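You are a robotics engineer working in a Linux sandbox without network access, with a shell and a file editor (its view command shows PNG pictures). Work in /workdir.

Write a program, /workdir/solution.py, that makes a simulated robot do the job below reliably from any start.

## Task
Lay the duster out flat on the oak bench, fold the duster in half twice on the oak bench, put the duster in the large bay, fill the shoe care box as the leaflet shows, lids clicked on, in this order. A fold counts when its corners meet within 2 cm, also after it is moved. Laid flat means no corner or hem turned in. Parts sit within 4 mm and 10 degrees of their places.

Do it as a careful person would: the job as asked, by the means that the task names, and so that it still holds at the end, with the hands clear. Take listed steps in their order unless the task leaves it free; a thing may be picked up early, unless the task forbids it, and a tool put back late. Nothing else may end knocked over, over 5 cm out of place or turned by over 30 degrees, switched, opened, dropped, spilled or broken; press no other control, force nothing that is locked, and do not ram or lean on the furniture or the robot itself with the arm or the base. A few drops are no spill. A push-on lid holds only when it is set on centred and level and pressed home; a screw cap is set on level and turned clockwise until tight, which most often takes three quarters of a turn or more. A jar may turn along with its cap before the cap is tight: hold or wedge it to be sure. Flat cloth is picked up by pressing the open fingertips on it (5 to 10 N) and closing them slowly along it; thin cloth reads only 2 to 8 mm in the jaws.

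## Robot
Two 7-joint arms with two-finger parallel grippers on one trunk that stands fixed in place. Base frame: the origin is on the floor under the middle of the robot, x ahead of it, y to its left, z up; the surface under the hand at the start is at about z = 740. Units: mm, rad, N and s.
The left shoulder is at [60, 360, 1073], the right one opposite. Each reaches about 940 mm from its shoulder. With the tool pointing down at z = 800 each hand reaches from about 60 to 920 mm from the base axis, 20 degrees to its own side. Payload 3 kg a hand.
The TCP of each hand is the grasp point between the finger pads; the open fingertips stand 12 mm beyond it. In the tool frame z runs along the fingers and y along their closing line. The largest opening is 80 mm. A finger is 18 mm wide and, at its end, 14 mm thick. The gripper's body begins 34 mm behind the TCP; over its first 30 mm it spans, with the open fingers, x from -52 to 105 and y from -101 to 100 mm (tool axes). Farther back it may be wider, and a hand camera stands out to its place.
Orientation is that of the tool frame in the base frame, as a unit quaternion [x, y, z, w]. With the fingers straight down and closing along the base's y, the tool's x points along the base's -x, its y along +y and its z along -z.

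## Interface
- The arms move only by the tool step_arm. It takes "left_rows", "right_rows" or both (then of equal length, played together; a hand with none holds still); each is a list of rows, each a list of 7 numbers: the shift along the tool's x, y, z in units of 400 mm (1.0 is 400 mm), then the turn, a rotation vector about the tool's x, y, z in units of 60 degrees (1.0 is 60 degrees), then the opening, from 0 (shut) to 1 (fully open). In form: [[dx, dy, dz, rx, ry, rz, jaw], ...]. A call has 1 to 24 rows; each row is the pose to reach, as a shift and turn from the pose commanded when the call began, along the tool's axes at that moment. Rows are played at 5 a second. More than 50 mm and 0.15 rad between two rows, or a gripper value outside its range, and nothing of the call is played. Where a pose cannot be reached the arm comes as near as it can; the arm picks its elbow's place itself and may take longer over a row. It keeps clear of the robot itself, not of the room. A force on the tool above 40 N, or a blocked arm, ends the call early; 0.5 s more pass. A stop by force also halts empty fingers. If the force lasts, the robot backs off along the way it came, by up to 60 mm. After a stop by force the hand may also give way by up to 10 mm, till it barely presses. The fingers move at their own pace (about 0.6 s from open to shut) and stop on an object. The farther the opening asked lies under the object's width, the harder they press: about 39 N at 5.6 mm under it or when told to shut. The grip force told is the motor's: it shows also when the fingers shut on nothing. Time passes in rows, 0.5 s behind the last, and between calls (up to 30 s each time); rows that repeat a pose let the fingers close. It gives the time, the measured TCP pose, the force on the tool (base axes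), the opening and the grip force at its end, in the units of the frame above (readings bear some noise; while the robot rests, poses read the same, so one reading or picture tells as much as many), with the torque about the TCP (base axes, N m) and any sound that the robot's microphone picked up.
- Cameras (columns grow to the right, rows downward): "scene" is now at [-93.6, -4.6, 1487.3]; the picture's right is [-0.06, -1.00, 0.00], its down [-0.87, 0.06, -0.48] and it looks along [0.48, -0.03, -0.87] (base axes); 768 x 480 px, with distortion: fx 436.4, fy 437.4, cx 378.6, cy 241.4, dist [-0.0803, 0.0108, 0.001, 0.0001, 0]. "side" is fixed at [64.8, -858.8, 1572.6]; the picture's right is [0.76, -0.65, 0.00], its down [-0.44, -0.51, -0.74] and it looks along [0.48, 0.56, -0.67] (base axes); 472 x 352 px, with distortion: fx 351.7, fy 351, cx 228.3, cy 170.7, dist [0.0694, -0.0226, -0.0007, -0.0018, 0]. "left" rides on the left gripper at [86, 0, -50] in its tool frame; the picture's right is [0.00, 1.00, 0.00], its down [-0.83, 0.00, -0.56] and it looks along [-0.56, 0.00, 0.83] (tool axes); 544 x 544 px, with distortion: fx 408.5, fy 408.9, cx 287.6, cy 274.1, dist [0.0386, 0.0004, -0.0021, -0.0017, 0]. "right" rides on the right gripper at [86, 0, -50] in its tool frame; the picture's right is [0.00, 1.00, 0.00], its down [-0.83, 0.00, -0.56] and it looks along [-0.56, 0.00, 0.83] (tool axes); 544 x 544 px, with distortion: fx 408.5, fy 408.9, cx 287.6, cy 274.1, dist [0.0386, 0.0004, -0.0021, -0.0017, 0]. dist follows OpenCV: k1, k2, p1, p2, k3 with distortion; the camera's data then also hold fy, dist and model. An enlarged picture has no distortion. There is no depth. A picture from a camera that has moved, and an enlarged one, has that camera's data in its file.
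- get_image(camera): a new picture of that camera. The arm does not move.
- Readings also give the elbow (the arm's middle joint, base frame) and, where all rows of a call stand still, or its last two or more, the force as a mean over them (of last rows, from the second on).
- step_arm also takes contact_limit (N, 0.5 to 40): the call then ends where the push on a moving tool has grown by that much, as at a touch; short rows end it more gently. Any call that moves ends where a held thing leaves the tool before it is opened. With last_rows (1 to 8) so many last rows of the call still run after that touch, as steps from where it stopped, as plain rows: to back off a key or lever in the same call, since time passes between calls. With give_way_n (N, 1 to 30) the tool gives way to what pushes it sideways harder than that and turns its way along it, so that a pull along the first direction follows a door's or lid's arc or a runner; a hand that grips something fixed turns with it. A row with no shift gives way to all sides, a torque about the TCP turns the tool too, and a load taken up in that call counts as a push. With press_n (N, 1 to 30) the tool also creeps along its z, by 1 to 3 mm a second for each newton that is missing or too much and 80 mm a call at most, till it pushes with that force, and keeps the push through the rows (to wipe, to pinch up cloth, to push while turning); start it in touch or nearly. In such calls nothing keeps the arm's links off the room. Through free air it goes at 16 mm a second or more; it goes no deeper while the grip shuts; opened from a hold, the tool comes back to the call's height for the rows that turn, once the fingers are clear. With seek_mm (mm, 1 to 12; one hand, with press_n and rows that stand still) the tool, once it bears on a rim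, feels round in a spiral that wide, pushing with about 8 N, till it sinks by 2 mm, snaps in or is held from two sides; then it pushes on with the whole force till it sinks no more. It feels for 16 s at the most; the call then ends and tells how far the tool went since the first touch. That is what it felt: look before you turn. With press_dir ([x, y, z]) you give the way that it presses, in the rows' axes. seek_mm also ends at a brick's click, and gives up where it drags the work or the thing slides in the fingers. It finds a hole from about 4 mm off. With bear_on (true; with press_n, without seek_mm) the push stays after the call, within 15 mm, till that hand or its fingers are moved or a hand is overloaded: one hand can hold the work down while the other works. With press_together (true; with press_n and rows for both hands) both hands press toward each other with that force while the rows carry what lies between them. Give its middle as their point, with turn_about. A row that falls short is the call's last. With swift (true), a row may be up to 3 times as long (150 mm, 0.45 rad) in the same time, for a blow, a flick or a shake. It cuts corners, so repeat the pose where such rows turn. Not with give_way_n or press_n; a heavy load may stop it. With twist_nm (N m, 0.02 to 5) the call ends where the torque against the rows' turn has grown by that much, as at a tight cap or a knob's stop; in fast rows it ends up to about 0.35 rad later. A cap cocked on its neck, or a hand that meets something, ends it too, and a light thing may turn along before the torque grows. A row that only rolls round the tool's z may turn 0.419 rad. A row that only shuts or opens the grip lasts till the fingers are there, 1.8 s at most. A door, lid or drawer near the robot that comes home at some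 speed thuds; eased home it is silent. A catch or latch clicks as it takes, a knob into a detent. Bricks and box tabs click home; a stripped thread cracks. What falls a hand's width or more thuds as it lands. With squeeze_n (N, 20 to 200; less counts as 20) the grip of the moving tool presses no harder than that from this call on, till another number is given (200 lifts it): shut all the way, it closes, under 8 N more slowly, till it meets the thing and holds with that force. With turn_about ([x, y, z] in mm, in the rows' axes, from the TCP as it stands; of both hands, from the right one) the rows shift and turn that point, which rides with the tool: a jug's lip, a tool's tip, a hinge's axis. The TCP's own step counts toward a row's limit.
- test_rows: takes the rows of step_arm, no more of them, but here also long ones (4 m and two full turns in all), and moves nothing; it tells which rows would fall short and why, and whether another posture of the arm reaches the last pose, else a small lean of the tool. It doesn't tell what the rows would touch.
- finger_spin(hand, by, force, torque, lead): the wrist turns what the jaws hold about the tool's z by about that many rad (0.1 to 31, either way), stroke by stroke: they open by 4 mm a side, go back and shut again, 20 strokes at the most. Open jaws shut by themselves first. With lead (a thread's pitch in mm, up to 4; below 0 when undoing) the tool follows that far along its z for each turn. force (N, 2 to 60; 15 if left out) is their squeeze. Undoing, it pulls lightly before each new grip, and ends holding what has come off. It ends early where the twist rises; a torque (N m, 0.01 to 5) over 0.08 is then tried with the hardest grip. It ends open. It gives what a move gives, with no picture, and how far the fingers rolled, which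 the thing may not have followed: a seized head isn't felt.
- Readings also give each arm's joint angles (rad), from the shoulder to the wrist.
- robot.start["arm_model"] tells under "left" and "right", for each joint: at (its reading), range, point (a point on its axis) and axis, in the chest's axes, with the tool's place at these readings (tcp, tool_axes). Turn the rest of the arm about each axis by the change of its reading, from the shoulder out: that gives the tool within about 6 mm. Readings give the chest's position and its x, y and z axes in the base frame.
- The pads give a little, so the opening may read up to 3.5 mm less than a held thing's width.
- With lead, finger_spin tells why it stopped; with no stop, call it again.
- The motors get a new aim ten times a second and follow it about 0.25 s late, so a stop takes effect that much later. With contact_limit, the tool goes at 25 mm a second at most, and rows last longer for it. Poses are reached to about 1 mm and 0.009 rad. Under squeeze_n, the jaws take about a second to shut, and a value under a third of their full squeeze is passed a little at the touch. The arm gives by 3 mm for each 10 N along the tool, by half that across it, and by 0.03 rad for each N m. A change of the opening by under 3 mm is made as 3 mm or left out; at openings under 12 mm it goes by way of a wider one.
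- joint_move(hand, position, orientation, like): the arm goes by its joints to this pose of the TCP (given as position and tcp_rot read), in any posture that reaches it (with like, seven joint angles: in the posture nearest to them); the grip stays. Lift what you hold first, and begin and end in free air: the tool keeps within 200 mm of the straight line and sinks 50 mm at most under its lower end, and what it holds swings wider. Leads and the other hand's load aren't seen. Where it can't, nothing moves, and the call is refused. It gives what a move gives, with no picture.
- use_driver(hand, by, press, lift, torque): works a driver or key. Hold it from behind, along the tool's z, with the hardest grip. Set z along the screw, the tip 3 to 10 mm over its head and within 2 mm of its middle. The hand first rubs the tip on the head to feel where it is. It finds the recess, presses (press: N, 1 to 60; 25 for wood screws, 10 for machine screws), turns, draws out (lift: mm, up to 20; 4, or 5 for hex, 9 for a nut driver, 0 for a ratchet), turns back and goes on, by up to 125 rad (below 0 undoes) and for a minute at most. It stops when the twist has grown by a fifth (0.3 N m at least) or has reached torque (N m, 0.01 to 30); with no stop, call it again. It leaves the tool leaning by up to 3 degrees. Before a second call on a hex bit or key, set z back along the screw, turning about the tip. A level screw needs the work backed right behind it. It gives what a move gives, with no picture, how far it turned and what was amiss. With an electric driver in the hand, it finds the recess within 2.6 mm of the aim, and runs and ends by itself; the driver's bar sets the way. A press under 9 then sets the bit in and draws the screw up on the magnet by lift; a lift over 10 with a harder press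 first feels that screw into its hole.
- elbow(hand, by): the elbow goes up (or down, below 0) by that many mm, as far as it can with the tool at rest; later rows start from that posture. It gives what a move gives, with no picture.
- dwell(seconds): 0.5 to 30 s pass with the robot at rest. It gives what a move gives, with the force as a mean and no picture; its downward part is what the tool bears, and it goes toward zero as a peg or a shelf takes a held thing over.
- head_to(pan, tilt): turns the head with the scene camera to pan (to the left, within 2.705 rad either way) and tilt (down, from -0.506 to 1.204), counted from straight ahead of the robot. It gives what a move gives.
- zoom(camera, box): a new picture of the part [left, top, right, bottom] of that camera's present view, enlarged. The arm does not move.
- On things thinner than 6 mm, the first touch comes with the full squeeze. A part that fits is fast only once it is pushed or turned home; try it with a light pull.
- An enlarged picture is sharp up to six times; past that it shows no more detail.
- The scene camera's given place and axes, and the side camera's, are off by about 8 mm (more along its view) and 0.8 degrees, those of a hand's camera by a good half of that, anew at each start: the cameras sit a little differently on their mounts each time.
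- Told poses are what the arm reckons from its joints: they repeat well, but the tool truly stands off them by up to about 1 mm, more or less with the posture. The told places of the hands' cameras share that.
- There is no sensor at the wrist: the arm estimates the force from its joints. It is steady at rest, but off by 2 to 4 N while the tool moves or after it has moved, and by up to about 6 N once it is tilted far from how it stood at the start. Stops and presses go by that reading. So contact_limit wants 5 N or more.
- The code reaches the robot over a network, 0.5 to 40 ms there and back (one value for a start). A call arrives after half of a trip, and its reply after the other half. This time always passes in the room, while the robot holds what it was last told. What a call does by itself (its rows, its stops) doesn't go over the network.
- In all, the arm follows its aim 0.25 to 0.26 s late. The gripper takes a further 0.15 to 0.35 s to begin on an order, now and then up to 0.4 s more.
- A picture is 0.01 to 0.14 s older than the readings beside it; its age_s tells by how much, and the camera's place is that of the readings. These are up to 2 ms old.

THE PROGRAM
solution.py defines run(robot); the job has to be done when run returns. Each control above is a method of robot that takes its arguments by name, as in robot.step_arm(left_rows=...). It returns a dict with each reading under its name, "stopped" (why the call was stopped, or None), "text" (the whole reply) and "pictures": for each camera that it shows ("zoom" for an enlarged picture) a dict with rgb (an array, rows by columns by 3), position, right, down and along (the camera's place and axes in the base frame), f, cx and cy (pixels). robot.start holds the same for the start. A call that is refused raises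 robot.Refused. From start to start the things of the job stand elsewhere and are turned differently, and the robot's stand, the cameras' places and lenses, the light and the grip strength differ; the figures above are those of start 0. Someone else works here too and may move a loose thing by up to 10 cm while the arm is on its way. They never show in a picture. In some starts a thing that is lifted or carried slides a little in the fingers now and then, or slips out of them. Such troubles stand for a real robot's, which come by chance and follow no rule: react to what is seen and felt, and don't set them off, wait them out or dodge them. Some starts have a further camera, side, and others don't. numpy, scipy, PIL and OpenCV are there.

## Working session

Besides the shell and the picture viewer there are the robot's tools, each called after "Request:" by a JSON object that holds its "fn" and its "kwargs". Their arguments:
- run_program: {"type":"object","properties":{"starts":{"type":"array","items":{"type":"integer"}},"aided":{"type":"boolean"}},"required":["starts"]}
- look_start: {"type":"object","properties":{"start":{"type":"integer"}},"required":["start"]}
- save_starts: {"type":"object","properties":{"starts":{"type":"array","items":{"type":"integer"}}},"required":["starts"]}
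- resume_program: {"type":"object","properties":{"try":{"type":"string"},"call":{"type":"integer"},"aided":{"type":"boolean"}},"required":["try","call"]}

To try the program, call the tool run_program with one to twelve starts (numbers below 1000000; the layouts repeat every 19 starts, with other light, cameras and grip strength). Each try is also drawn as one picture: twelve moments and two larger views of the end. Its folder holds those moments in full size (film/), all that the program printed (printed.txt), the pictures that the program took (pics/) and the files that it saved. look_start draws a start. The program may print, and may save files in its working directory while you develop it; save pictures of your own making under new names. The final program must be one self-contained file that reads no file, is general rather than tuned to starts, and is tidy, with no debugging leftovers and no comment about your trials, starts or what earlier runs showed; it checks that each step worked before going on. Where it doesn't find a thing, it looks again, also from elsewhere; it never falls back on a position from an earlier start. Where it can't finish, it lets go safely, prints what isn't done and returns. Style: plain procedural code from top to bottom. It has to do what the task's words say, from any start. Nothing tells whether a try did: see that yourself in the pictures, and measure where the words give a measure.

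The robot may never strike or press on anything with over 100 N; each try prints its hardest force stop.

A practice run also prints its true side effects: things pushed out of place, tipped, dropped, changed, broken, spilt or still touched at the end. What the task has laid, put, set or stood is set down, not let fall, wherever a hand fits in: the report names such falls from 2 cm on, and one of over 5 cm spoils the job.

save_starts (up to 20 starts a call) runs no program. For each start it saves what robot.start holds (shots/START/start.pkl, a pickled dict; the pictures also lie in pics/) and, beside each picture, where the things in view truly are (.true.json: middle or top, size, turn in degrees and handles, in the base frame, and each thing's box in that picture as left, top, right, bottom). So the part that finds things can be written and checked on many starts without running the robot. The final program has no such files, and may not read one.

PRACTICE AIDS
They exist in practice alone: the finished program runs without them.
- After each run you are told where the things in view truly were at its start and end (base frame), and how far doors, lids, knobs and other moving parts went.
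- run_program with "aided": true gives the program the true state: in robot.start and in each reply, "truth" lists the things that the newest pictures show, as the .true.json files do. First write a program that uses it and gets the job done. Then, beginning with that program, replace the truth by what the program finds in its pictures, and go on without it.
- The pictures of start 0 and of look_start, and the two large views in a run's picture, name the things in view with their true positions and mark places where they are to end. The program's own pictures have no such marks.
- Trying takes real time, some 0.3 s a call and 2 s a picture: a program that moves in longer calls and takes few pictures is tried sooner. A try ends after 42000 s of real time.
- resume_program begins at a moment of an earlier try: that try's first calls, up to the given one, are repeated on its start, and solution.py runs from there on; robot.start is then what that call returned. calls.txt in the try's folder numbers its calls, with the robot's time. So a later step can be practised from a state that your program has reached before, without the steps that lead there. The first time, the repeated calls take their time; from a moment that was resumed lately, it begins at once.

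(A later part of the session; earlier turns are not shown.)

```bash
cd /workdir; cat src/c_find.py
```

```text
# ---------------------------------------------------------------- the things

# The box in its own frame: x runs from the large bay to the trough, z counts from the bench.
WELLS = np.array([[72, y, 16] for y in (66, 0, -66)], float)
HOLES = np.array([[134, y, 36] for y in (83, -83)], float)
TROUGH = np.array([134, 0, 8], float)
BAY = np.array([-62, 0, 8], float)
TRAY, TRAY_FLOOR = (240, 300), 5
BOX_RIM = np.vstack([frame(-160, 160, -105, 105, 36, 40), frame(31, 114, -105, 105, 36, 40)])
BAY_WALLS = np.vstack([frame(-160, 31, -105, 105, 31, 10), frame(-155, 26, -100, 100, 31, 10),
                       stroke((-160, -105, 0), (-160, 105, 0), 10)])
WELL = ring(26.6, 0)
HOLE = np.vstack([ring(16.8, 0), ring(7.4, 0)])

# A part's pose is that of the middle of its top. The fingers open to 'jaw', reach 'depth' down from the top and
# shut on 'width'. 'carried' and 'seated' are the top's height over the bench on its way and in the box.
# A part looks the same after a turn by 'period'. A fallen dauber's pose is that of its head, facing from its stem.
PARTS = {
    'tin': SimpleNamespace(height=21, width=51, jaw=63, depth=10, carried=67, seated=29, period=0,
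                           edges=np.vstack([ring(23.3, 0), ring(25.1, 0)])),
    'lid': SimpleNamespace(height=10, width=55, jaw=67, depth=8, carried=64, seated=31.5, period=0,
                           edges=np.vstack([ring(18.3, 0), ring(21, 0), ring(27.3, 0)])),
    'brush': SimpleNamespace(height=37, width=38, jaw=52, depth=13, carried=83, seated=45, period=180, edges=np.vstack(
        [stroke((-53, y, -3), (53, y, -3), 20) for y in (-18.5, 18.5)]
        + [stroke((x, -13, -3), (x, 13, -3), 12) for x in (-59, 59)])),
    'dauber': SimpleNamespace(height=90, width=26, jaw=42, depth=22, carried=136, seated=98, period=0, edges=np.vstack(
        [ring(13.2, 0)] + [stroke((0, y, -2), (0, y, -10), 4) for y in (-13.3, 13.3)]
        + [stroke((0, y, -21), (0, y, -28), 4) for y in (-13.1, 13.1)]
        + [stroke((0, y, -44), (0, y, -60), 8) for y in (-6.8, 6.8)])),
    'fallen dauber': SimpleNamespace(height=26, width=26, jaw=38, depth=19, carried=72, period=360),
}


def leaning(part, degrees):
    """A round part as it leans on a wall, facing away from it; 'reach' is how far it overhangs its foot toward the wall."""
    tilt, radius = Rot.from_euler('Y', degrees, degrees=True), part.width / 2
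    sin, cos = np.sin(np.radians(degrees)), np.cos(np.radians(degrees))
    height = radius * sin + part.height * cos
    return SimpleNamespace(
        height=height, width=part.width, jaw=part.jaw + 4, depth=14, carried=height + 46, period=360, slope=sin / cos,
        reach=part.width * cos, foot=radius * cos - part.height * sin, edges=tilt.apply(part.edges.reshape(-1, 3)).reshape(-1, 6))


LEANS = range(20, 70, 7)
PARTS.update({'%d %s' % (degrees, kind): leaning(PARTS[kind], degrees) for kind in ('tin', 'lid') for degrees in LEANS})


def edges_of(kind, pic, pose):
    """A part's edge model; that of a fallen dauber depends on the side from which it is seen."""
    if kind != 'fallen dauber':
        return PARTS[kind].edges
    axis = np.array([0.997, 0, 0.075])
    across = np.cross(axis, placed(pic['at'] - pose[:3], [0, 0, 0, -pose[3]])[0])
    across /= np.linalg.norm(across)
    toward = np.cross(across, axis)
    sides = [stroke(a * axis + r * across, b * axis + r * across, n)
             for a, b, radius, n in ((8, -18, 13, 8), (-24, -77, 7, 10)) for r in (radius, -radius)]
    rims = [[*(x * axis + r * (np.cos(a) * across + np.sin(a) * toward)), *(np.cos(a) * toward - np.sin(a) * across)]
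            for x, r in ((10, 13.2), (-10, 12.5), (-80, 7)) for a in np.linspace(0.6, 2.54, 6)]
    return np.vstack(sides + [rims]) - [0, 0, 13, 0, 0, 0]


def from_box(points):
    """Points in the box's own frame."""
    return placed(np.reshape(points, (-1, 3)) - now.box[:3], [0, 0, 0, -now.box[3]]).reshape(np.shape(points))


def home(name):
    """The pose in the box that a part of a kind and a colour is to have."""
    kind, colour = name
    place = TROUGH if kind == 'brush' else (now.holes if kind == 'dauber' else now.wells)[colour]
    return np.r_[placed(at(place, PARTS[kind].seated), now.box)[0], now.box[3] + 90]


def box_marks():
    """The round edges that the box shows as it is filled by now, each with its place in the box."""
    wells = {tuple(p[:2]): (WELL, p) for p in WELLS}
    for kind, colour in now.stowed:
        if kind in ('tin', 'lid'):
            p = now.wells[colour]
            wells[tuple(p[:2])] = (PARTS[kind].edges, at(p, PARTS[kind].seated))
    return list(wells.values()) + [(HOLE, p) for p in HOLES]


def box_edges():
    return np.vstack([model + [*p, 0, 0, 0] for model, p in box_marks()])


def floor_at(p):
    """How high above the bench a part at this place stands."""
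    x, y, _ = from_box(p[:3])
    if abs(x) < 160 and abs(y) < 105:
        return WELLS[0, 2] if x > 31 else BAY[2] + 4
    return TRAY_FLOOR * (cv2.pointPolygonTest(now.tray[:, :2].astype(np.float32), (float(p[0]), float(p[1])), False) > 0)


def at_height(eye, pose, z):
    """The pose at another height that looks the same from a camera's place."""
    return np.r_[pose[:3] + (pose[:3] - eye) * (z - pose[2]) / (pose[2] - eye[2]), pose[3]]


def brush_likeness(pic, poses):
    """How much the picture shows a wooden back over black bristles at each pose."""
    back = tones_at(pic, placed(plane(-48, 49, -8, 9, 0, 16).reshape(-1, 3), poses))
    sides = frame(-50, 50, -13, 13, -29, 5)
    points = placed(sides[:, :3], poses)
    shown = np.maximum((placed(np.cross(sides[:, 3:], UP), poses, 0) * (pic['at'] - points)).sum(-1), 0) ** 2
    black = (shown * (tones_at(pic, points)[..., 0] < -1.2)).sum(-1) / (shown.sum(-1) + 1e-6)
    return black * ((back[..., 0] > -0.9) & (back[..., 1] > -0.08)).mean(-1)


def head_likeness(pic, poses, colour):
    """How much the picture shows a black or cream patch of the size of a fallen dauber's head at each pose."""
    shares = []
    for points in (np.vstack([ring(3, -13, n=4), ring(8, -13, n=12)]), ring(28, -13, n=16)):
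        bright, red, yellow = np.moveaxis(tones_at(pic, placed(points[:, :3], poses)), -1, 0)
        shares.append(((bright < -0.9 if colour == 'black' else bright > -0.05) & (red + 0.5 * yellow < -0.1)).mean(-1))
    return shares[0] * (1 - shares[1])


def before_leaflet(poses):
    if now.leaflet is None:
        return True
    return (poses[..., 0] < now.leaflet[0] + 5) | (np.abs(poses[..., 1] - now.leaflet[1]) > 230)


def spot_fallen(pic, colour, centre, reach, floor):
    """Likely poses of a fallen dauber near a place, with their agreement."""
    poses = grid([*centre[:2], BENCH + floor + 26, 0], [reach, reach, 0, 0], [3, 3, 1, 1])[:, :, 0, 0]
    heads = ndimage.uniform_filter(head_likeness(pic, poses, colour) * before_leaflet(poses), 3)
    peaks = (heads == ndimage.maximum_filter(heads, 9)) & (heads > 0.45)
    found = []
    for head in poses[peaks][np.argsort(-heads[peaks])[:6]]:
        fits = [fit(pic, edges_of('fallen dauber', pic, pose), pose, (5, 5, 0, 7))
                for pose in head + np.outer(np.arange(-180, 180, 15), [0, 0, 0, 1])]
        found.append(max(fits, key=lambda one: one[1]))
    return found


def spot_leaning(pic, kind):
    """The agreement, the kind and the pose of the likeliest tin or lid that leans on a wall of the box, outside or in the bay."""
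    found = []
    for lean in ('%d %s' % (degrees, kind) for degrees in LEANS):
        part, poses = PARTS[lean], []
        for walls, floor, out in ((frame(-160, 160, -105, 105, 0, 110), 0, -90), (frame(-155, 26, -100, 100, 0, 70), 12, 90)):
            gap = min(part.reach, (36 - floor) / part.slope) - part.foot
            for p, way in zip(placed(walls[:, :3], now.box), placed(walls[:, 3:], now.box, 0)):
                yaw = bearing(way) + out
                poses += [[*at(p + (gap + more) * unit(yaw), BENCH + floor + part.height), yaw] for more in (-2, 2)]
        scores = agreement(pic, part.edges[::2], poses, max(1.0, pixels_per_mm(pic, now.box)))
        pose, score = fit(pic, part.edges, np.array(poses[scores.argmax()]), (3, 3, 0, 6))
        found.append((score, lean, pose))
    return max(found, key=lambda one: one[0])


def spot(pic, kind, centre, reach, floor):
    """Likely poses of a kind of part that stands on a floor near a place, best first, with their agreement."""
    part, k = PARTS[kind], pixels_per_mm(pic, centre)
    step = 3.0 if part.period else 2.0
    poses = grid([*centre[:2], BENCH + floor + part.height, 0], [reach, reach, 0, part.period / 2], [step, step, 1, 6])[:, :, 0]
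    if kind == 'dauber':
        poses[..., 3] = np.degrees(np.arctan2(poses[..., 1] - pic['at'][1], poses[..., 0] - pic['at'][0]))
    scores = agreement(pic, part.edges[::2], poses, max(1.0, 0.45 * step * k)) * before_leaflet(poses)
    if kind == 'brush':
        likely = scores >= np.partition(scores.ravel(), -20000)[-20000]
        scores[likely] *= brush_likeness(pic, poses[likely])
        scores[~likely] = 0
    best = np.argwhere(scores == ndimage.maximum_filter(scores, (5, 5, 5)))
    fits = [fit(pic, part.edges, poses[tuple(i)], (2, 2, 0, min(4, part.period)))
            for i in sorted(best, key=lambda i: -scores[tuple(i)])[:12] if scores[tuple(i)] > 0.6 * scores.max()]
    found = []
    for pose, score in sorted(fits, key=lambda f: -f[1]):
        if kind == 'tin' and fit(pic, PARTS['lid'].edges, at_height(pic['at'], pose, pose[2] - 11), (6, 6, 0, 0))[1] > score:
            continue
        if all(apart(pose, other) > 0.8 * part.width for other, _ in found):
            found.append((pose, score))
    return found


def spot_box(pic, centre, reach):
    """The box's pose, from its three wells and two holes, and its agreement."""
    blur = max(1.0, pixels_per_mm(pic, centre))
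    places = grid([*centre[:2], BENCH, 0], [reach, reach, 0, 0], [2, 2, 1, 1])[:, :, 0, 0]
    maps = [(agreement(pic, model[::len(model) // 32], places + [0, 0, p[2], 0], blur).astype(np.float32), p)
            for model, p in box_marks()]
    best = (-np.inf, None)
    for yaw in range(-180, 180, 2):
        total = 0
        for scores, p in maps:
            dx, dy, _ = placed(p - WELLS[1], [0, 0, 0, yaw])[0] / 2
            total = total + cv2.warpAffine(scores, np.float32([[1, 0, -dy], [0, 1, -dx]]), scores.shape[::-1])
        if total.max() > best[0]:
            best = (total.max(), np.r_[places.reshape(-1, 4)[total.argmax(), :3] - WELLS[1, 0] * unit(yaw), yaw])
    return fit(pic, box_edges(), best[1], (5, 5, 0, 2))


def spot_bay(pic):
    """The box's pose, from the walls of its large bay when an arm hides the rest, and its agreement."""
    poses = grid(now.box, [105, 105, 0, 12], [2.5, 2.5, 1, 2]).reshape(-1, 4)
    scores = agreement(pic, BAY_WALLS, poses, max(1.0, pixels_per_mm(pic, now.box)))
    return fit(pic, BAY_WALLS, poses[scores.argmax()], (3, 3, 0, 1))


def find_box():
    """Notes anew where the box stands, unless that is where it stood."""
    for pic in views(now.box, 260):
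        box, score = fit(pic, box_edges(), now.box, (4, 4, 0, 2))
        if score < 0.5:
            note_keep('b', pic)
            box, score = max((box, score), spot_box(pic, now.box, 220), key=lambda found: found[1])
        if score < 0.55 or apart(box, now.box) > 2: note('box?', box - now.box, score)
        if score > 0.35:
            now.box = box if apart(box, now.box) > 3 or abs(box[3] - now.box[3]) > 1.5 else now.box
            return
    raise Stuck('the box is not in sight')


def shade(pic, pose, radius):
    """The tones of a round patch of a thing's top."""
    return np.median(tones_at(pic, placed(np.vstack([ring(radius, 0), ring(radius / 2, 0)])[:, :3], pose)), axis=0)


def colour_names(shades):
    """Names for two or three things of one kind, of which one is black, one cream and the third brown."""
    order = list(range(len(shades)))
    names = {order.pop(int(np.argmax([s[1] for s in shades]))): 'brown'} if len(shades) == 3 else {}
    names.update(zip(sorted(order, key=lambda i: shades[i][0]), ('black', 'cream')))
    return [names[i] for i in range(len(shades))]


def colour_of(pic, kind, pose):
    bright, red, yellow = shade(pic, pose, 0.3 * PARTS[kind].width)
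    return 'brown' if kind == 'brush' or red + 0.5 * yellow > -0.13 else 'cream' if bright > 0.22 else 'black'


def largest_patch(mask):
    labels, count = ndimage.label(mask)
    return labels == 1 + np.bincount(labels.ravel(), minlength=count + 2)[1:].argmax()


def find_tray():
    """Points along the rim of the green tray."""
    points = plane(300, 950, -50, 750, BENCH + 10, 2)
    bright, red, yellow = np.moveaxis(ndimage.median_filter(tones_at(now.view, points), (3, 3, 1)), -1, 0)
    greens = [largest_patch(ndimage.binary_opening((red < -least) & (yellow - red > least / 2) & (bright > -1.2)))
              for least in (0.15, 0.11, 0.08, 0.05)]
    shapes = [cv2.minAreaRect(points[green][:, :2].astype(np.float32)) for green in greens if green.sum() > 3500]
    if not shapes:
        raise Stuck('the tray is not in sight')
    (x, y), (a, b), yaw = min(shapes, key=lambda shape: np.abs(np.sort(shape[1]) - TRAY).sum())
    return placed(frame(2 - a / 2, a / 2 - 2, 2 - b / 2, b / 2 - 2, 12, 50)[:, :3], [x, y, BENCH, yaw])


def find_edge():
    """How far ahead the bench begins: where the oak ends on the way from the tray to the robot."""
    points = plane(120, now.tray[:, 0].mean(), -220, 160, BENCH, 2)
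    bright, red, yellow = np.moveaxis(tones_at(now.view, points), -1, 0)
    oak = ((bright > -0.45) & (red > -0.1) & (yellow > -0.2)).mean(1)
    rise = np.convolve(oak, np.r_[np.ones(5), -np.ones(5)] / 5, 'valid')
    edges = np.flatnonzero((rise > 0.5) & (rise == ndimage.maximum_filter1d(rise, 11)))
    if not len(edges):
        raise Stuck("the bench's edge is not in sight")
    return points[edges[-1] + 5, 0, 0]


def find_leaflet():
    """The front of the white leaflet's foot, half way along it."""
    points = plane(now.edge + 280, now.edge + 700, -560, 460, BENCH, 2)
    bright, red, yellow = np.moveaxis(ndimage.median_filter(tones_at(now.view, points), (3, 3, 1)), -1, 0)
    for least in (0.12, 0.08, 0.2):
        white = (bright > -0.7) & (red + yellow < -least) & (yellow - red < 0.04)
        white = largest_patch(ndimage.binary_opening(ndimage.binary_closing(white, iterations=2), iterations=3))
        columns = np.flatnonzero(white.sum(0) > 10)
        if 160 < len(columns) < 280:
            foot = points[white.argmax(0)[columns], columns]
            return np.array([np.percentile(foot[:, 0], 10) - 1, foot[:, 1].mean(), BENCH])
    if now.leaflet is None:
        raise Stuck('the leaflet is not in sight')
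    return now.leaflet


def solve_mount(pics, marks, seen, loose):
    """The camera's mount, and the marks' places (trusted to 'loose' mm), that best explain where they were seen."""
    def misses(x):
        moved = marks + x[6:].reshape(-1, 3)
        cameras = [aligned(pic, x[:6]) for pic in pics]
        errors = [(project(cameras[i], moved[j]) - uv) / pixels_per_mm(cameras[i], moved[j]) for i, j, uv in seen]
        return np.r_[np.ravel(errors) / 0.2, x[:3] / 8, x[3:6] / 0.015, ((moved - marks) / [loose, loose, 0.3]).ravel()]

    scale = np.r_[1, 1, 1, 0.003, 0.003, 0.003, np.ones(marks.size)]
    result = least_squares(misses, np.zeros(6 + marks.size), loss='soft_l1', x_scale=scale)
    note('mount', result.x[:3], np.degrees(result.x[3:6]) * 10, len(seen), 'err', 20 * np.abs(result.fun[:2 * len(seen)]).mean())
    return result.x[:6], marks + result.x[6:].reshape(-1, 3)


def sightings(pics, marks, models, reach, least=0.5):
    """(picture, mark, pixel) for each round mark that a picture shows near where it is expected."""
    seen = []
    for i, pic in enumerate(pics):
        for j, (mark, model) in enumerate(zip(marks, models)):
            if in_view(pic, model[:, :3] + mark).mean() > 0.8:
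                pose, score = fit(pic, model, np.r_[mark, 0], (reach, reach, 0, 0))
                if score > least:
                    seen.append((i, j, project(pic, pose[:3])))
    return seen


def calibrate(hand, pics, marks, models):
    """Sets a hand camera's mount from its views of round marks, and gives the marks' true places."""
    shifts = grid([0, 0, 0, 0], [50, 50, 0, 0], [2, 2, 1, 1]).reshape(-1, 4)
    whole = np.vstack([model[::2] + [*mark, 0, 0, 0] for mark, model in zip(marks, models)])
    marks = marks + shifts[agreement(pics[0], whole, shifts, 2.0).argmax(), :3]
    for reach, least in ((16, 0.27), (5, 0.4), (2, 0.5)):
        seen = sightings([aligned(pic, now.mount[hand]) for pic in pics], marks, models, reach, least)
        if len({i for i, _, _ in seen}) < 3 or len(seen) < 10:
            raise Stuck('the %s camera does not show enough to be calibrated' % hand)
        now.mount[hand], marks = solve_mount(pics, marks, seen, 10)
    return marks


def find_parts(pic, kind, count, centre):
    found = spot(pic, kind, centre, 190, TRAY_FLOOR)
    note('spot', kind, [int(100 * s) for _, s in found[:count + 1]])
    if len(found) < count or found[count - 1][1] < 0.35:
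        raise Stuck('not every %s is in sight' % kind)
    return [pose for pose, _ in found[:count]]


def find_rounds(pic, centre):
    """The three tins and the three lids, which look much alike: the six finds at different places that agree best."""
    tins, lids = (spot(pic, kind, centre, 190, TRAY_FLOOR)[:6] for kind in ('tin', 'lid'))
    note('spot', [int(100 * s) for _, s in tins], [int(100 * s) for _, s in lids])
    choices = [some + others for some in combinations(tins, 3) for others in combinations(lids, 3)
               if all(apart(p, q) > 40 for p, _ in some for q, _ in others)]
    best = max(choices, key=lambda found: sum(score for _, score in found), default=[(None, 0)])
    if min(score for _, score in best) < 0.3:
        raise Stuck('not every tin and lid is in sight')
    return [pose for pose, _ in best]


def look_at_bench():
    """Notes anew where the tray, the leaflet and the box stand."""
    now.view = picture('scene')
    now.tray, now.leaflet = find_tray(), find_leaflet()
    find_box()


def find_part(name, taken):
    """Looks all round the place where a part was last, but not at places taken; it may stand, lean or have fallen."""
    kind, colour, last = name[0].split()[-1], name[1], now.parts[name]
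    for pic, reach, least in zip(views(last, 210), (150, 230, 150), (0.47, 0.4, 0.36)):
        found = [(score + 0.1, kind, pose) for pose, score in spot(pic, kind, last, reach, floor_at(last))
                 if score > least and colour_of(pic, kind, pose) == colour
                 and all(apart(at_height(pic['at'], pose, BENCH + 12), well) > 6 for well in placed(WELLS, now.box))]
        if kind in ('tin', 'lid') and not found:
            found += [one for one in [spot_leaning(pic, kind)] if one[0] > least + 0.05]
        if kind == 'dauber':
            found += [(score, 'fallen dauber', pose) for pose, score in spot_fallen(pic, colour, last, reach, floor_at(last))
                      if score > least - 0.04]
        found = sorted((one for one in found if all(apart(one[2], p) > 18 for p in taken)), key=lambda one: -one[0])
        note('search', name, last, found[:2], [truth(kind, pose) for _, kind, pose in found[:1]])
        note_keep('p', dict(pic, last=last, colour=colour, kind=kind))
        if found:
            _, kind, pose = found[0]
            del now.parts[name]
            now.parts[kind, colour] = at_height(pic['at'], pose, BENCH + floor_at(pose) + PARTS[kind].height)
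            now.seen_from[kind, colour] = pic['at']
            return


def look_around(doubted):
    """Notes anew where everything stands that someone may have moved; the doubted parts are searched for in any case."""
    park(*HANDS)
    look_at_bench()
    pic = close_up(now.tray.mean(0), 200)
    lost = []
    for name, pose in now.parts.items():
        pose, score = fit(pic, edges_of(name[0], pic, pose), pose, (2, 2, 0, 0))
        if score < 0.47 or colour_of(pic, name[0], pose) != name[1] or name in doubted:
            note('doubt', name, score, shade(pic, pose, 10))
            lost.append(name)
    for i, name in enumerate(lost):
        find_part(name, [pose for other, pose in now.parts.items() if other not in lost[i:]])


def survey(pan, tilt):
    """Calibrates the three cameras on the tins, the lids and the box, and notes where everything stands."""
    park(*HANDS)
    now.reading = now.robot.head_to(pan=pan, tilt=tilt)
    now.view = picture('scene')
    centre = find_tray().mean(0)
    wide = [close_up(centre, 200), close_up([600, -370], 300)]
    rounds = find_rounds(wide[0], centre)
    box, score = spot_box(wide[1], [650, -370, BENCH], 260)
    note('box', box, score)
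    if score < 0.35:
        raise Stuck('the box is not in sight')
    marks = {'left': np.array(rounds)[:, :3], 'right': placed(np.vstack([WELLS, HOLES]), box)}
    models = {'left': [PARTS['tin'].edges] * 3 + [PARTS['lid'].edges] * 3, 'right': [WELL] * 3 + [HOLE] * 2}
    rough = np.vstack([marks[hand] for hand in HANDS])

    # Turning each hand about its own upright axis, at two heights, shows where that axis lies in its pictures.
    pics = {hand: [] for hand in HANDS}
    for height, heading in ((270, 0), (270, -75), (145, -75), (145, 0), (145, 75), (270, 75)):
        over = {'left': marks['left'].mean(0), 'right': marks['right'][1]}
        travel({hand: [(at(over[hand], BENCH + height), facing(heading), 80)] for hand in HANDS})
        for hand in HANDS:
            pics[hand].append(picture(hand))
    for hand in HANDS:
        marks[hand] = calibrate(hand, pics[hand], marks[hand], models[hand])
    park(*HANDS)
    seen = [(int(j >= 6), j, project(wide[int(j >= 6)], mark)) for j, mark in enumerate(rough)]
    seen[6:] = [(1, 6 + j, uv) for _, j, uv in sightings(wide[1:], rough[6:], models['right'], 2)]
    now.mount['scene'], _ = solve_mount(wide, np.vstack([marks[hand] for hand in HANDS]), seen, 0.7)

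    now.view = picture('scene')
    now.tray = find_tray()
    now.edge = find_edge()
    now.leaflet = find_leaflet()
    now.duster = np.array([now.edge + 200, now.leaflet[1], BENCH])
    shades = {hand: [] for hand in HANDS}
    for hand in HANDS:
        for j, mark in enumerate(marks[hand]):
            looks = [aligned(pic, now.mount[hand]) for pic in pics[hand][:2] + pics[hand][-1:]]
            shades[hand].append(min((shade(pic, np.r_[mark, 0], 14) for pic in looks if in_view(pic, mark, 30)),
                                    key=lambda s: s[0]))
    yaw = bearing(marks['right'][3] - marks['right'][4]) - 90
    now.box = np.r_[at(marks['right'].mean(0) - placed(np.vstack([WELLS, HOLES]), [0, 0, 0, yaw]).mean(0), BENCH), yaw]
    now.wells = dict(zip(colour_names(shades['right'][:3]), WELLS))
    now.holes = dict(zip(colour_names(shades['right'][3:]), HOLES))
    now.parts, now.seen_from = {}, {}
    for kind, some in (('tin', slice(0, 3)), ('lid', slice(3, 6))):
        for colour, mark in zip(colour_names(shades['left'][some]), marks['left'][some]):
            now.parts[kind, colour] = np.r_[mark, 0]
    view = close_up(now.tray.mean(0), 200)
    now.parts['brush', 'brown'] = find_parts(view, 'brush', 1, now.tray.mean(0))[0]
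    daubers = find_parts(view, 'dauber', 2, now.tray.mean(0))
    for colour, pose in zip(colour_names([shade(view, pose, 9) for pose in daubers]), daubers):
        now.parts['dauber', colour] = pose
    note('found', now.box, list(now.wells), list(now.holes), {k: v.round(1).tolist() for k, v in now.parts.items()})
```

```bash
cd /workdir; cat src/e_parts.py; cat dev/off.py; cat dev/y1.py
```

```text
# ---------------------------------------------------------------- handling the parts

def obstacles(but):
    """Points on the leaflet, the rims of the tray and the box, the tops of all parts but one, and where a finger was stopped."""
    points = [now.tray + share * (now.tray.mean(0) - now.tray) + 2 * UP for share in (0, 0.03)]
    points += [placed(BOX_RIM[:, :3], now.box), *now.bumps]
    points += [stroke((z / 2, -212, z), (z / 2, 212, z), 60)[:, :3] + now.leaflet for z in range(10, 200, 15)]
    for name, pose in [*now.parts.items(), *((name, home(name)) for name in now.stowed)]:
        if name != but:
            rim = frame(-60, 60, -19, 19, 0, 20) if name[0] == 'brush' else ring(PARTS[name[0]].width / 2 + 0.5, 0)
            points.append(placed(rim[:, :3], pose))
    return np.vstack(points)


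def clearance(p, turn, jaw, points):
    """How far the fingers and the gripper's body stay from points on the tops of things."""
    x, y, z = turn.inv().apply(points - p).T
    blocks = ((-9, 9, jaw / 2, jaw / 2 + 14, 12), (-11, 11, jaw / 2, jaw / 2 + 22, -10), (-52, 105, 0, 101, -34))
    return min(np.max([x0 - x, x - x1, y0 - abs(y), abs(y) - y1, z - z1], axis=0).min() for x0, x1, y0, y1, z1 in blocks)


def grip_point(kind, pose, shift):
    return pose[:3] + shift * unit(pose[3]) + (12 - PARTS[kind].depth) * UP


def free_grip(hand, name, pose, pitches=(0,)):
    """A heading, a pitch, a shift along the part and an opening with which a hand has room to hold a part at this pose."""
    kind, points = name[0], obstacles(name)
    least = float(np.degrees(np.arcsin(np.clip((apart(pose, SHOULDER[hand]) - 765) / 200, 0, 0.55))))
    best = bearing(pose[:3] - SHOULDER[hand]) if least > 0 else 25.0 * (hand == 'right')
    if PARTS[kind].period:
        shifts = (0, -10, 10, -20, 20) if kind == 'brush' else (0,)
        best, options = 50, [(wrap(pose[3] + turn), 0, shift) for turn in (0, 180) for shift in shifts]
    else:
        options = [(best + turn, pitch, 0) for pitch in np.maximum(pitches, least)
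                   for turn in range(-75, 76, 5) if abs(turn) <= 35 or pitch < 5]

    def room(grip):
        return clearance(grip_point(kind, pose, grip[2]), facing(*grip[:2]), grip[3], points)

    def merit(grip):
        return min(room(grip), 12) + 0.1 * min(room(grip), 25) - 0.01 * abs(grip[0] - best) - 0.1 * (grip[1] + abs(grip[2]))

    wide, narrow = (max(((*option, jaw) for option in options), key=merit) for jaw in (PARTS[kind].jaw, PARTS[kind].width + 6))
    note('grip', hand, name, wide, room(wide), narrow, room(narrow))
    return wide if room(wide) > min(2, room(narrow) - 1) else narrow


def part_seen(pic, kind, pose, reach, least, rise=0):
    """A part's pose in a hand camera's picture, or None if it is not near the guess."""
    pose = np.r_[pose[:3], bearing(pose[:3] - pic['at']) if kind == 'dauber' else pose[3]]
    found, score = fit(pic, edges_of(kind, pic, pose), pose, (reach, reach, rise, min(6, PARTS[kind].period)))
    note('seen', kind, reach, rise, 'score', score, 'moved', found - pose, truth(kind, found))
    if score < least + 0.05 or np.abs(found - pose)[:3].max() > 6 or kind[0] == 'f': note_keep('q', dict(pic, guess=pose, kind=kind))
    return found if score > least else None


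def at_true_height(pic, kind, pose, eye):
    """A part that was seen from one place, put at the height at which it also fits a hand camera's picture."""
    guesses = [at_height(eye, pose, pose[2] + rise) for rise in range(-12, 25, 3)]
    merits = []
    for guess in guesses:
        guess[3] = bearing(guess[:3] - pic['at']) if kind == 'dauber' else guess[3]
        found, score = fit(pic, edges_of(kind, pic, guess), guess, (5, 5, 0, min(6, PARTS[kind].period)))
        merits.append(score - 0.02 * apart(found, guess) + 0.06 * (guess[2] == pose[2]))
    note('heights', pose[2], np.round(merits, 2))
    return guesses[int(np.argmax(merits))]


def place_seen(pic, pose):
    """Where a hand camera's picture shows a place in the box, or None if the box is not where it was."""
    edges = box_edges()
    edges = edges[in_view(pic, placed(edges[:, :3], now.box), 10)] - [*from_box(pose[:3])[:2], 0, 0, 0, 0]
    if len(edges) < 20:
        return None
    found, score = fit(pic, edges, [*pose[:2], BENCH, now.box[3]], (5, 5, 0, 2))
    note('place', len(edges), 'score', score, 'moved', found - [*pose[:2], BENCH, now.box[3]], truth_box(pose, found))
    if score < 0.3: note_keep('b', dict(pic, box=now.box))
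    return np.r_[found[:2], pose[2], pose[3] + found[3] - now.box[3]] if score > 0.22 else None


def holds(hand, kind):
    return now.jaw[hand] == 0 and abs(opening(hand) - PARTS[kind].width) < 3.5


def let_go(hand, jaw):
    stay([hand], 3, jaw)
    go({hand: [(position(hand) + 25 * UP, None, None), (position(hand) + 85 * UP, None, None)]}, step=30)


def relay():
    """The place on the bench where one hand stands a part for the other."""
    return at([min(600, now.leaflet[0] - 140), work_place()[1]], BENCH)


def pick(hand, name, heading, pitch, shift, jaw):
    """Grips a part and gives the middle of its top in the tool's frame; None if the part was not there."""
    kind, pose = name[0], now.parts[name]
    part = PARTS[kind]

    def turned(pose):
        return leaned(hand, pose[:3], facing(wrap(pose[3], heading, 180), pitch)) if part.period else facing(heading, pitch)

    p = grip_point(kind, pose, shift)
    travel({hand: [(at(position(hand), max(position(hand)[2], BENCH + 170)), None, None),
                   (at(p, BENCH + 200), turned(pose), jaw)]})
    travel({hand: [(p + 85 * UP, None, None)]})
    pic = picture(hand)
    if name in now.seen_from:
        pose = at_true_height(pic, kind, pose, now.seen_from.pop(name))
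    pose = part_seen(pic, kind, pose, 10, 0.38)
    if pose is None:
        return None
    now.parts[name], p = pose, grip_point(kind, pose, shift)
    if move(hand, p + (part.depth + 6) * UP, turned(pose), step=25) and part_seen(picture(hand), kind, pose, 4, 0.22) is not None:
        move(hand, p, contact_limit=9)
        if position(hand)[2] < p[2] + part.depth / 3:
            stay([hand], 3, 0, squeeze_n=60)
        else:
            now.bumps += list(position(hand) + rotation(hand).apply([[0, side * (jaw / 2 + 7), 12] for side in (1, -1)]))
        note('gripped', opening(hand), position(hand) - p)
        if holds(hand, kind):
            now.bumps = []
            return rotation(hand).inv().apply(pose[:3] - position(hand))
    let_go(hand, jaw)
    return None


def bring(hand, name, offset, places, turn):
    """Carries a part low over the bench by way of these places; tells whether it is still held."""
    part, yaw = PARTS[name[0]], now.parts[name][3] - heading_of(hand)
    way = [(at(p, BENCH + part.carried) - turn.apply(offset), turn, None) for p in places]
    note_drop(hand, name, way)
    go({hand: [(at(position(hand), way[0][0][2]), None, None)] + way}, step=35)
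    if holds(hand, name[0]) and np.linalg.norm(position(hand) - way[-1][0]) > 10:
        travel({hand: [way[-1]]})
    top = position(hand) + rotation(hand).apply(offset)
    now.parts[name] = np.r_[at(top, BENCH + floor_at(top) + part.height), yaw + heading_of(hand)]
    if not holds(hand, name[0]): note('LOST', name, top, opening(hand))
    return holds(hand, name[0])


def put_down(hand, p, jaw):
    """Lowers a hand to p, or till its part bears on the bench, and takes it away empty."""
    move(hand, p + 14 * UP)
    move(hand, p - 1.5 * UP, step=2.5, contact_limit=6)
    note('set down', position(hand) - p, force(hand), opening(hand))
    let_go(hand, jaw)
    park(hand)


def set_down(hand, name, offset, turn):
    """Sets a held part on the bench where both hands reach it; tells whether that worked."""
    part = PARTS[name[0]]
    if not holds(hand, name[0]) or not bring(hand, name, offset, [relay()], turn):
        stay([hand], 1, part.jaw)
        return False
    put_down(hand, now.parts[name][:3] - rotation(hand).apply(offset), part.width + 16)
    return True


def nearer_hand(name):
    """The right hand if a part stands within its easy reach, or else the hand whose shoulder is nearer."""
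    p = now.parts[name]
    return 'right' if p[1] < 0 or p[1] < relay()[1] + 120 and apart(p, SHOULDER['right']) < 765 else 'left'


def stand_up(colour):
    """Lays a fallen dauber with its stem to the right, grips it aslant and stands it up; tells whether that worked."""
    name = ('fallen dauber', colour)
    hand = nearer_hand(name)
    offset = pick(hand, name, *free_grip(hand, name, now.parts[name]))
    if offset is None or not set_down(hand, name, offset, facing(heading_of(hand) + 90 - now.parts[name][3])):
        return False
    if pick('right', name, now.parts[name][3], -40, 0, PARTS[name[0]].jaw) is None:
        return False
    p = at(position('right'), BENCH + 76)
    travel({'right': [(p, None, None), (p + 30 * UP, facing(heading_of('right'), 45), None)]})
    if not holds('right', 'dauber'):
        stay(['right'], 1, 42)
        return False
    put_down('right', p, 42)
    del now.parts[name]
    now.parts['dauber', colour] = np.r_[at(p, BENCH + PARTS['dauber'].height), 0]
    return True


def lay_down(name):
    """Takes a tin or a lid from the wall on which it leans and lays it on the bench; tells whether that worked."""
    lean = next(other for other in now.parts if (other[0].split()[-1], other[1]) == name)
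    hand = nearer_hand(lean)
    offset = pick(hand, lean, *free_grip(hand, lean, now.parts[lean]))
    if offset is None or not set_down(hand, lean, offset, now.turn[hand]):
        return False
    now.parts[name] = np.r_[at(now.parts.pop(lean), BENCH + PARTS[name[0]].height), 0]
    find_part(name, [pose for other, pose in now.parts.items() if other != name])
    return True


def lowered(p):
    """Lowers the right hand to p as far as it goes freely, and gives the height that is left."""
    move('right', at(p, position('right')[2]))
    move('right', p - 1.5 * UP, step=3, contact_limit=10)
    note('lowered', position('right') - p, force('right'))
    return position('right')[2] - p[2]


def pushed_home(kind, p):
    """Takes the right hand with a part to p, feeling for the recess or pressing a lid on; tells whether it sits."""
    gap = lowered(p)
    if kind == 'lid':
        if 'snap' not in now.reading['text'] and gap < 8:
            stay(['right'], 6, press_n=30)
        if 'snap' not in now.reading['text'] and gap < 8:
            move('right', position('right') - 4 * UP, step=1)
        note('pressed', position('right') - p, force('right'))
        return 'snap' in now.reading['text']
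    if kind == 'brush':
        # First the bristles have to get past the trough's rim, then the back between its ends.
        past_rim = (0, 1.5), (0, -1.5), (-4, 0), (4, 0), (0, 3), (0, -3), (-4, 2), (-4, -2), (4, 2), (4, -2)
        for most, shifts in ((9, past_rim), (3, ((2.5, 0), (-2.5, 0), (5, 0), (-5, 0)))):
            for along, across in shifts:
                if gap > most:
                    rise(['right'], 5)
                    gap = lowered(placed([along, across, 0], [*p, heading_of('right')])[0])
            p = at(position('right'), p[2])
    elif gap > 3:
        stay(['right'], 3, press_n=9, seek_mm=4, press_dir=rotation('right').inv().apply(-UP).tolist())
        note('sought', position('right') - p, force('right'))
        gap = position('right')[2] - p[2]
        gap = lowered(at(position('right'), p[2])) if gap > 1 else gap
    return gap < 3


def out_of_place(names):
    """Those of some parts that do not show in their places in the box."""
    park(*HANDS)
    find_box()
    for pic in views(now.box, 200):
        note_keep('e', pic)
        names = [name for name in names if part_seen(pic, name[0], home(name), 3, 0.25) is None]
        if not names:
            break
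    return names


def seat(name, offset, heading, pitch):
    """Puts the part that the right hand has gripped in its place in the box; tells whether it sits there."""
    kind, goal = name[0], home(name)
    before = goal[:3] - 60 * unit(now.box[3])

    # The hand stops a little beyond the place, so that its camera sees both the part and the place.
    if not bring('right', name, offset, [before, goal[:3] + 35 * (pitch < 15) * unit(heading)], facing(heading, pitch)):
        return False
    pic = picture('right')
    goal = place_seen(pic, goal)

    # A round part is centred between the fingers, so where it shows there tells how far the camera errs sideways.
    if kind in ('tin', 'lid'):
        held = part_seen(pic, kind, np.r_[position('right') + rotation('right').apply(offset), 0], 4, 0.4, 3)
        now.sideways += [] if held is None else [rotation('right').inv().apply(held[:3] - position('right'))[1]]
    if goal is not None:
        turn = facing(goal[3] if kind == 'brush' else heading, pitch)
        p = goal[:3] - turn.apply([offset[0], np.median(now.sideways or [0]), offset[2]])
        move('right', at(p, position('right')[2]), turn)
        note_aim(name, offset)
        if pushed_home(kind, p):
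            let_go('right', PARTS[kind].width + (5 if kind in ('tin', 'lid') else 10))
            now.parts[name] = goal
            return part_seen(picture('right'), kind, goal, 4, 0.28) is not None or not out_of_place([name])
    if holds('right', kind):
        bring('right', name, offset, [before], now.turn['right'])
    return False


def pass_on(hand, name):
    """Takes a part from where it stands to the relay, or with the right hand into the box; tells whether that worked."""
    heading, pitch = now.box[3] + (90 if name[0] == 'brush' else 36), 0
    if hand == 'right' and name[0] == 'dauber':
        heading, pitch = free_grip(hand, name, home(name), (0, 10, 20, 30))[:2]
    grip = free_grip(hand, name, now.parts[name], [pitch])
    offset = pick(hand, name, *grip)
    if offset is None:
        return False

    # A part that lay on something uneven, or far off, may sit askew in the fingers.
    pose = now.parts[name]
    level = abs(pose[2] - BENCH - floor_at(pose) - PARTS[name[0]].height) < 2 and apart(pose, SHOULDER[hand]) < 784
    if hand == 'left' or grip[1] != pitch or not level:
        return set_down(hand, name, offset, now.turn[hand])
    if not seat(name, offset, heading, pitch):
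        set_down(hand, name, offset, now.turn[hand])
        return False
    del now.parts[name]
    now.stowed.append(name)
    park(hand)
    return True


def stand_clear():
    """Lowers what a hand still holds till it bears on something, lets go and takes the hands away."""
    for hand in HANDS:
        if now.jaw[hand] == 0 and opening(hand) > 0.6:
            move(hand, at(position(hand), BENCH + 25), step=5, contact_limit=8)
        stay([hand], 3, min(80, opening(hand) + 16))
    for hand in HANDS:
        move(hand, at(position(hand), max(position(hand)[2], BENCH + 200)))
        move(hand, [520, 380 * SIDE[hand], BENCH + 340], facing(0))


def fill(name):
    """Gets a part into the box: the left hand brings it over from the tray, the right one takes it on."""
    for attempt in range(12):
        try:
            if name in now.parts and nearer_hand(name) == 'right':
                find_box()
            if name in now.parts:
                worked = pass_on(nearer_hand(name), name)
            else:
                worked = stand_up(name[1]) if name[0] == 'dauber' else lay_down(name)
        except Stuck as trouble:
            print('Trying again:', trouble)
            stand_clear()
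            worked = False
        if name in now.stowed:
            return
        if not worked:
            look_around([name] * (attempt % 3 == 2))
    raise Stuck('the %s %s does not go into its place' % name[::-1])
import os, sys, glob, pickle, json, re, time
os.chdir('/workdir')
for _f in sorted(glob.glob('src/[a-e]_*.py')): exec(open(_f).read())
sys.path.insert(0,'dev'); from mont import mont
np.set_printoptions(precision=2, suppress=True, linewidth=200)
def note(*a, **k): pass
def load(f, mount=np.zeros(6)):
    if f.endswith('.pkl'): return aligned(pickle.load(open(f,'rb')), mount)
    f=glob.glob(f+'*.png')[0] if not f.endswith('.png') else f
    d=json.load(open(f[:-4]+'.json')); d['rgb']=cv2.imread(f)[:,:,::-1].copy()
    if os.path.exists(f[:-4]+'.true.json'): d['truth']=json.load(open(f[:-4]+'.true.json'))
    return aligned(d, mount)
def things(p,n): 
    t=p['truth']; t=t['things'] if isinstance(t,dict) else t
    return [x for x in t if x['name']==n]
def draw(pic, items, crop=None, k=2):
    im=cv2.resize(pic['rgb'][:,:,::-1],None,fx=k,fy=k,interpolation=cv2.INTER_CUBIC); al=[]
    for model,pose in items:
        uv=(project(pic,placed(model[:,:3],pose))+.5)*k-.5; al.append(uv)
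        for u,v in uv: cv2.circle(im,(int(round(u*8)),int(round(v*8))),9,(0,255,0),-1,cv2.LINE_AA,3)
    if crop:
        al=np.vstack(al); c=(al.min(0)+al.max(0))/2; s=int((al.max(0)-al.min(0)).max()+crop)
        im=cv2.getRectSubPix(im,(s,s),tuple(map(float,c)))
    return im
def radial(pic, pose, rs, blur=0.8):
    return np.array([np.sqrt(edge_strength(pic, ring(r,0,n=120), pose, blur)[0]).mean() for r in rs])
def peaks(xs, v): return [(round(float(xs[i]),2), round(float(v[i]),2)) for i in range(1,len(v)-1) if v[i]>v[i-1] and v[i]>=v[i+1] and v[i]>0.15]
NAME={'tin':'polish tin','lid':'polish lid','brush':'shining brush','dauber':'polish dauber'}
STARTS = [1012, 1015, 1024, 1025, 574, 575, 597, 599, 602, 603, 605, 607]
def main(robot):
    try:
        _begin(robot); get_bearings(); note('edge', now.edge, work_place(), 'VARIANT', variant()); note_save(); stow_duster(fold_twice(spread_duster()))
    except Stuck as e: note('PRINT Stopped', e)
```

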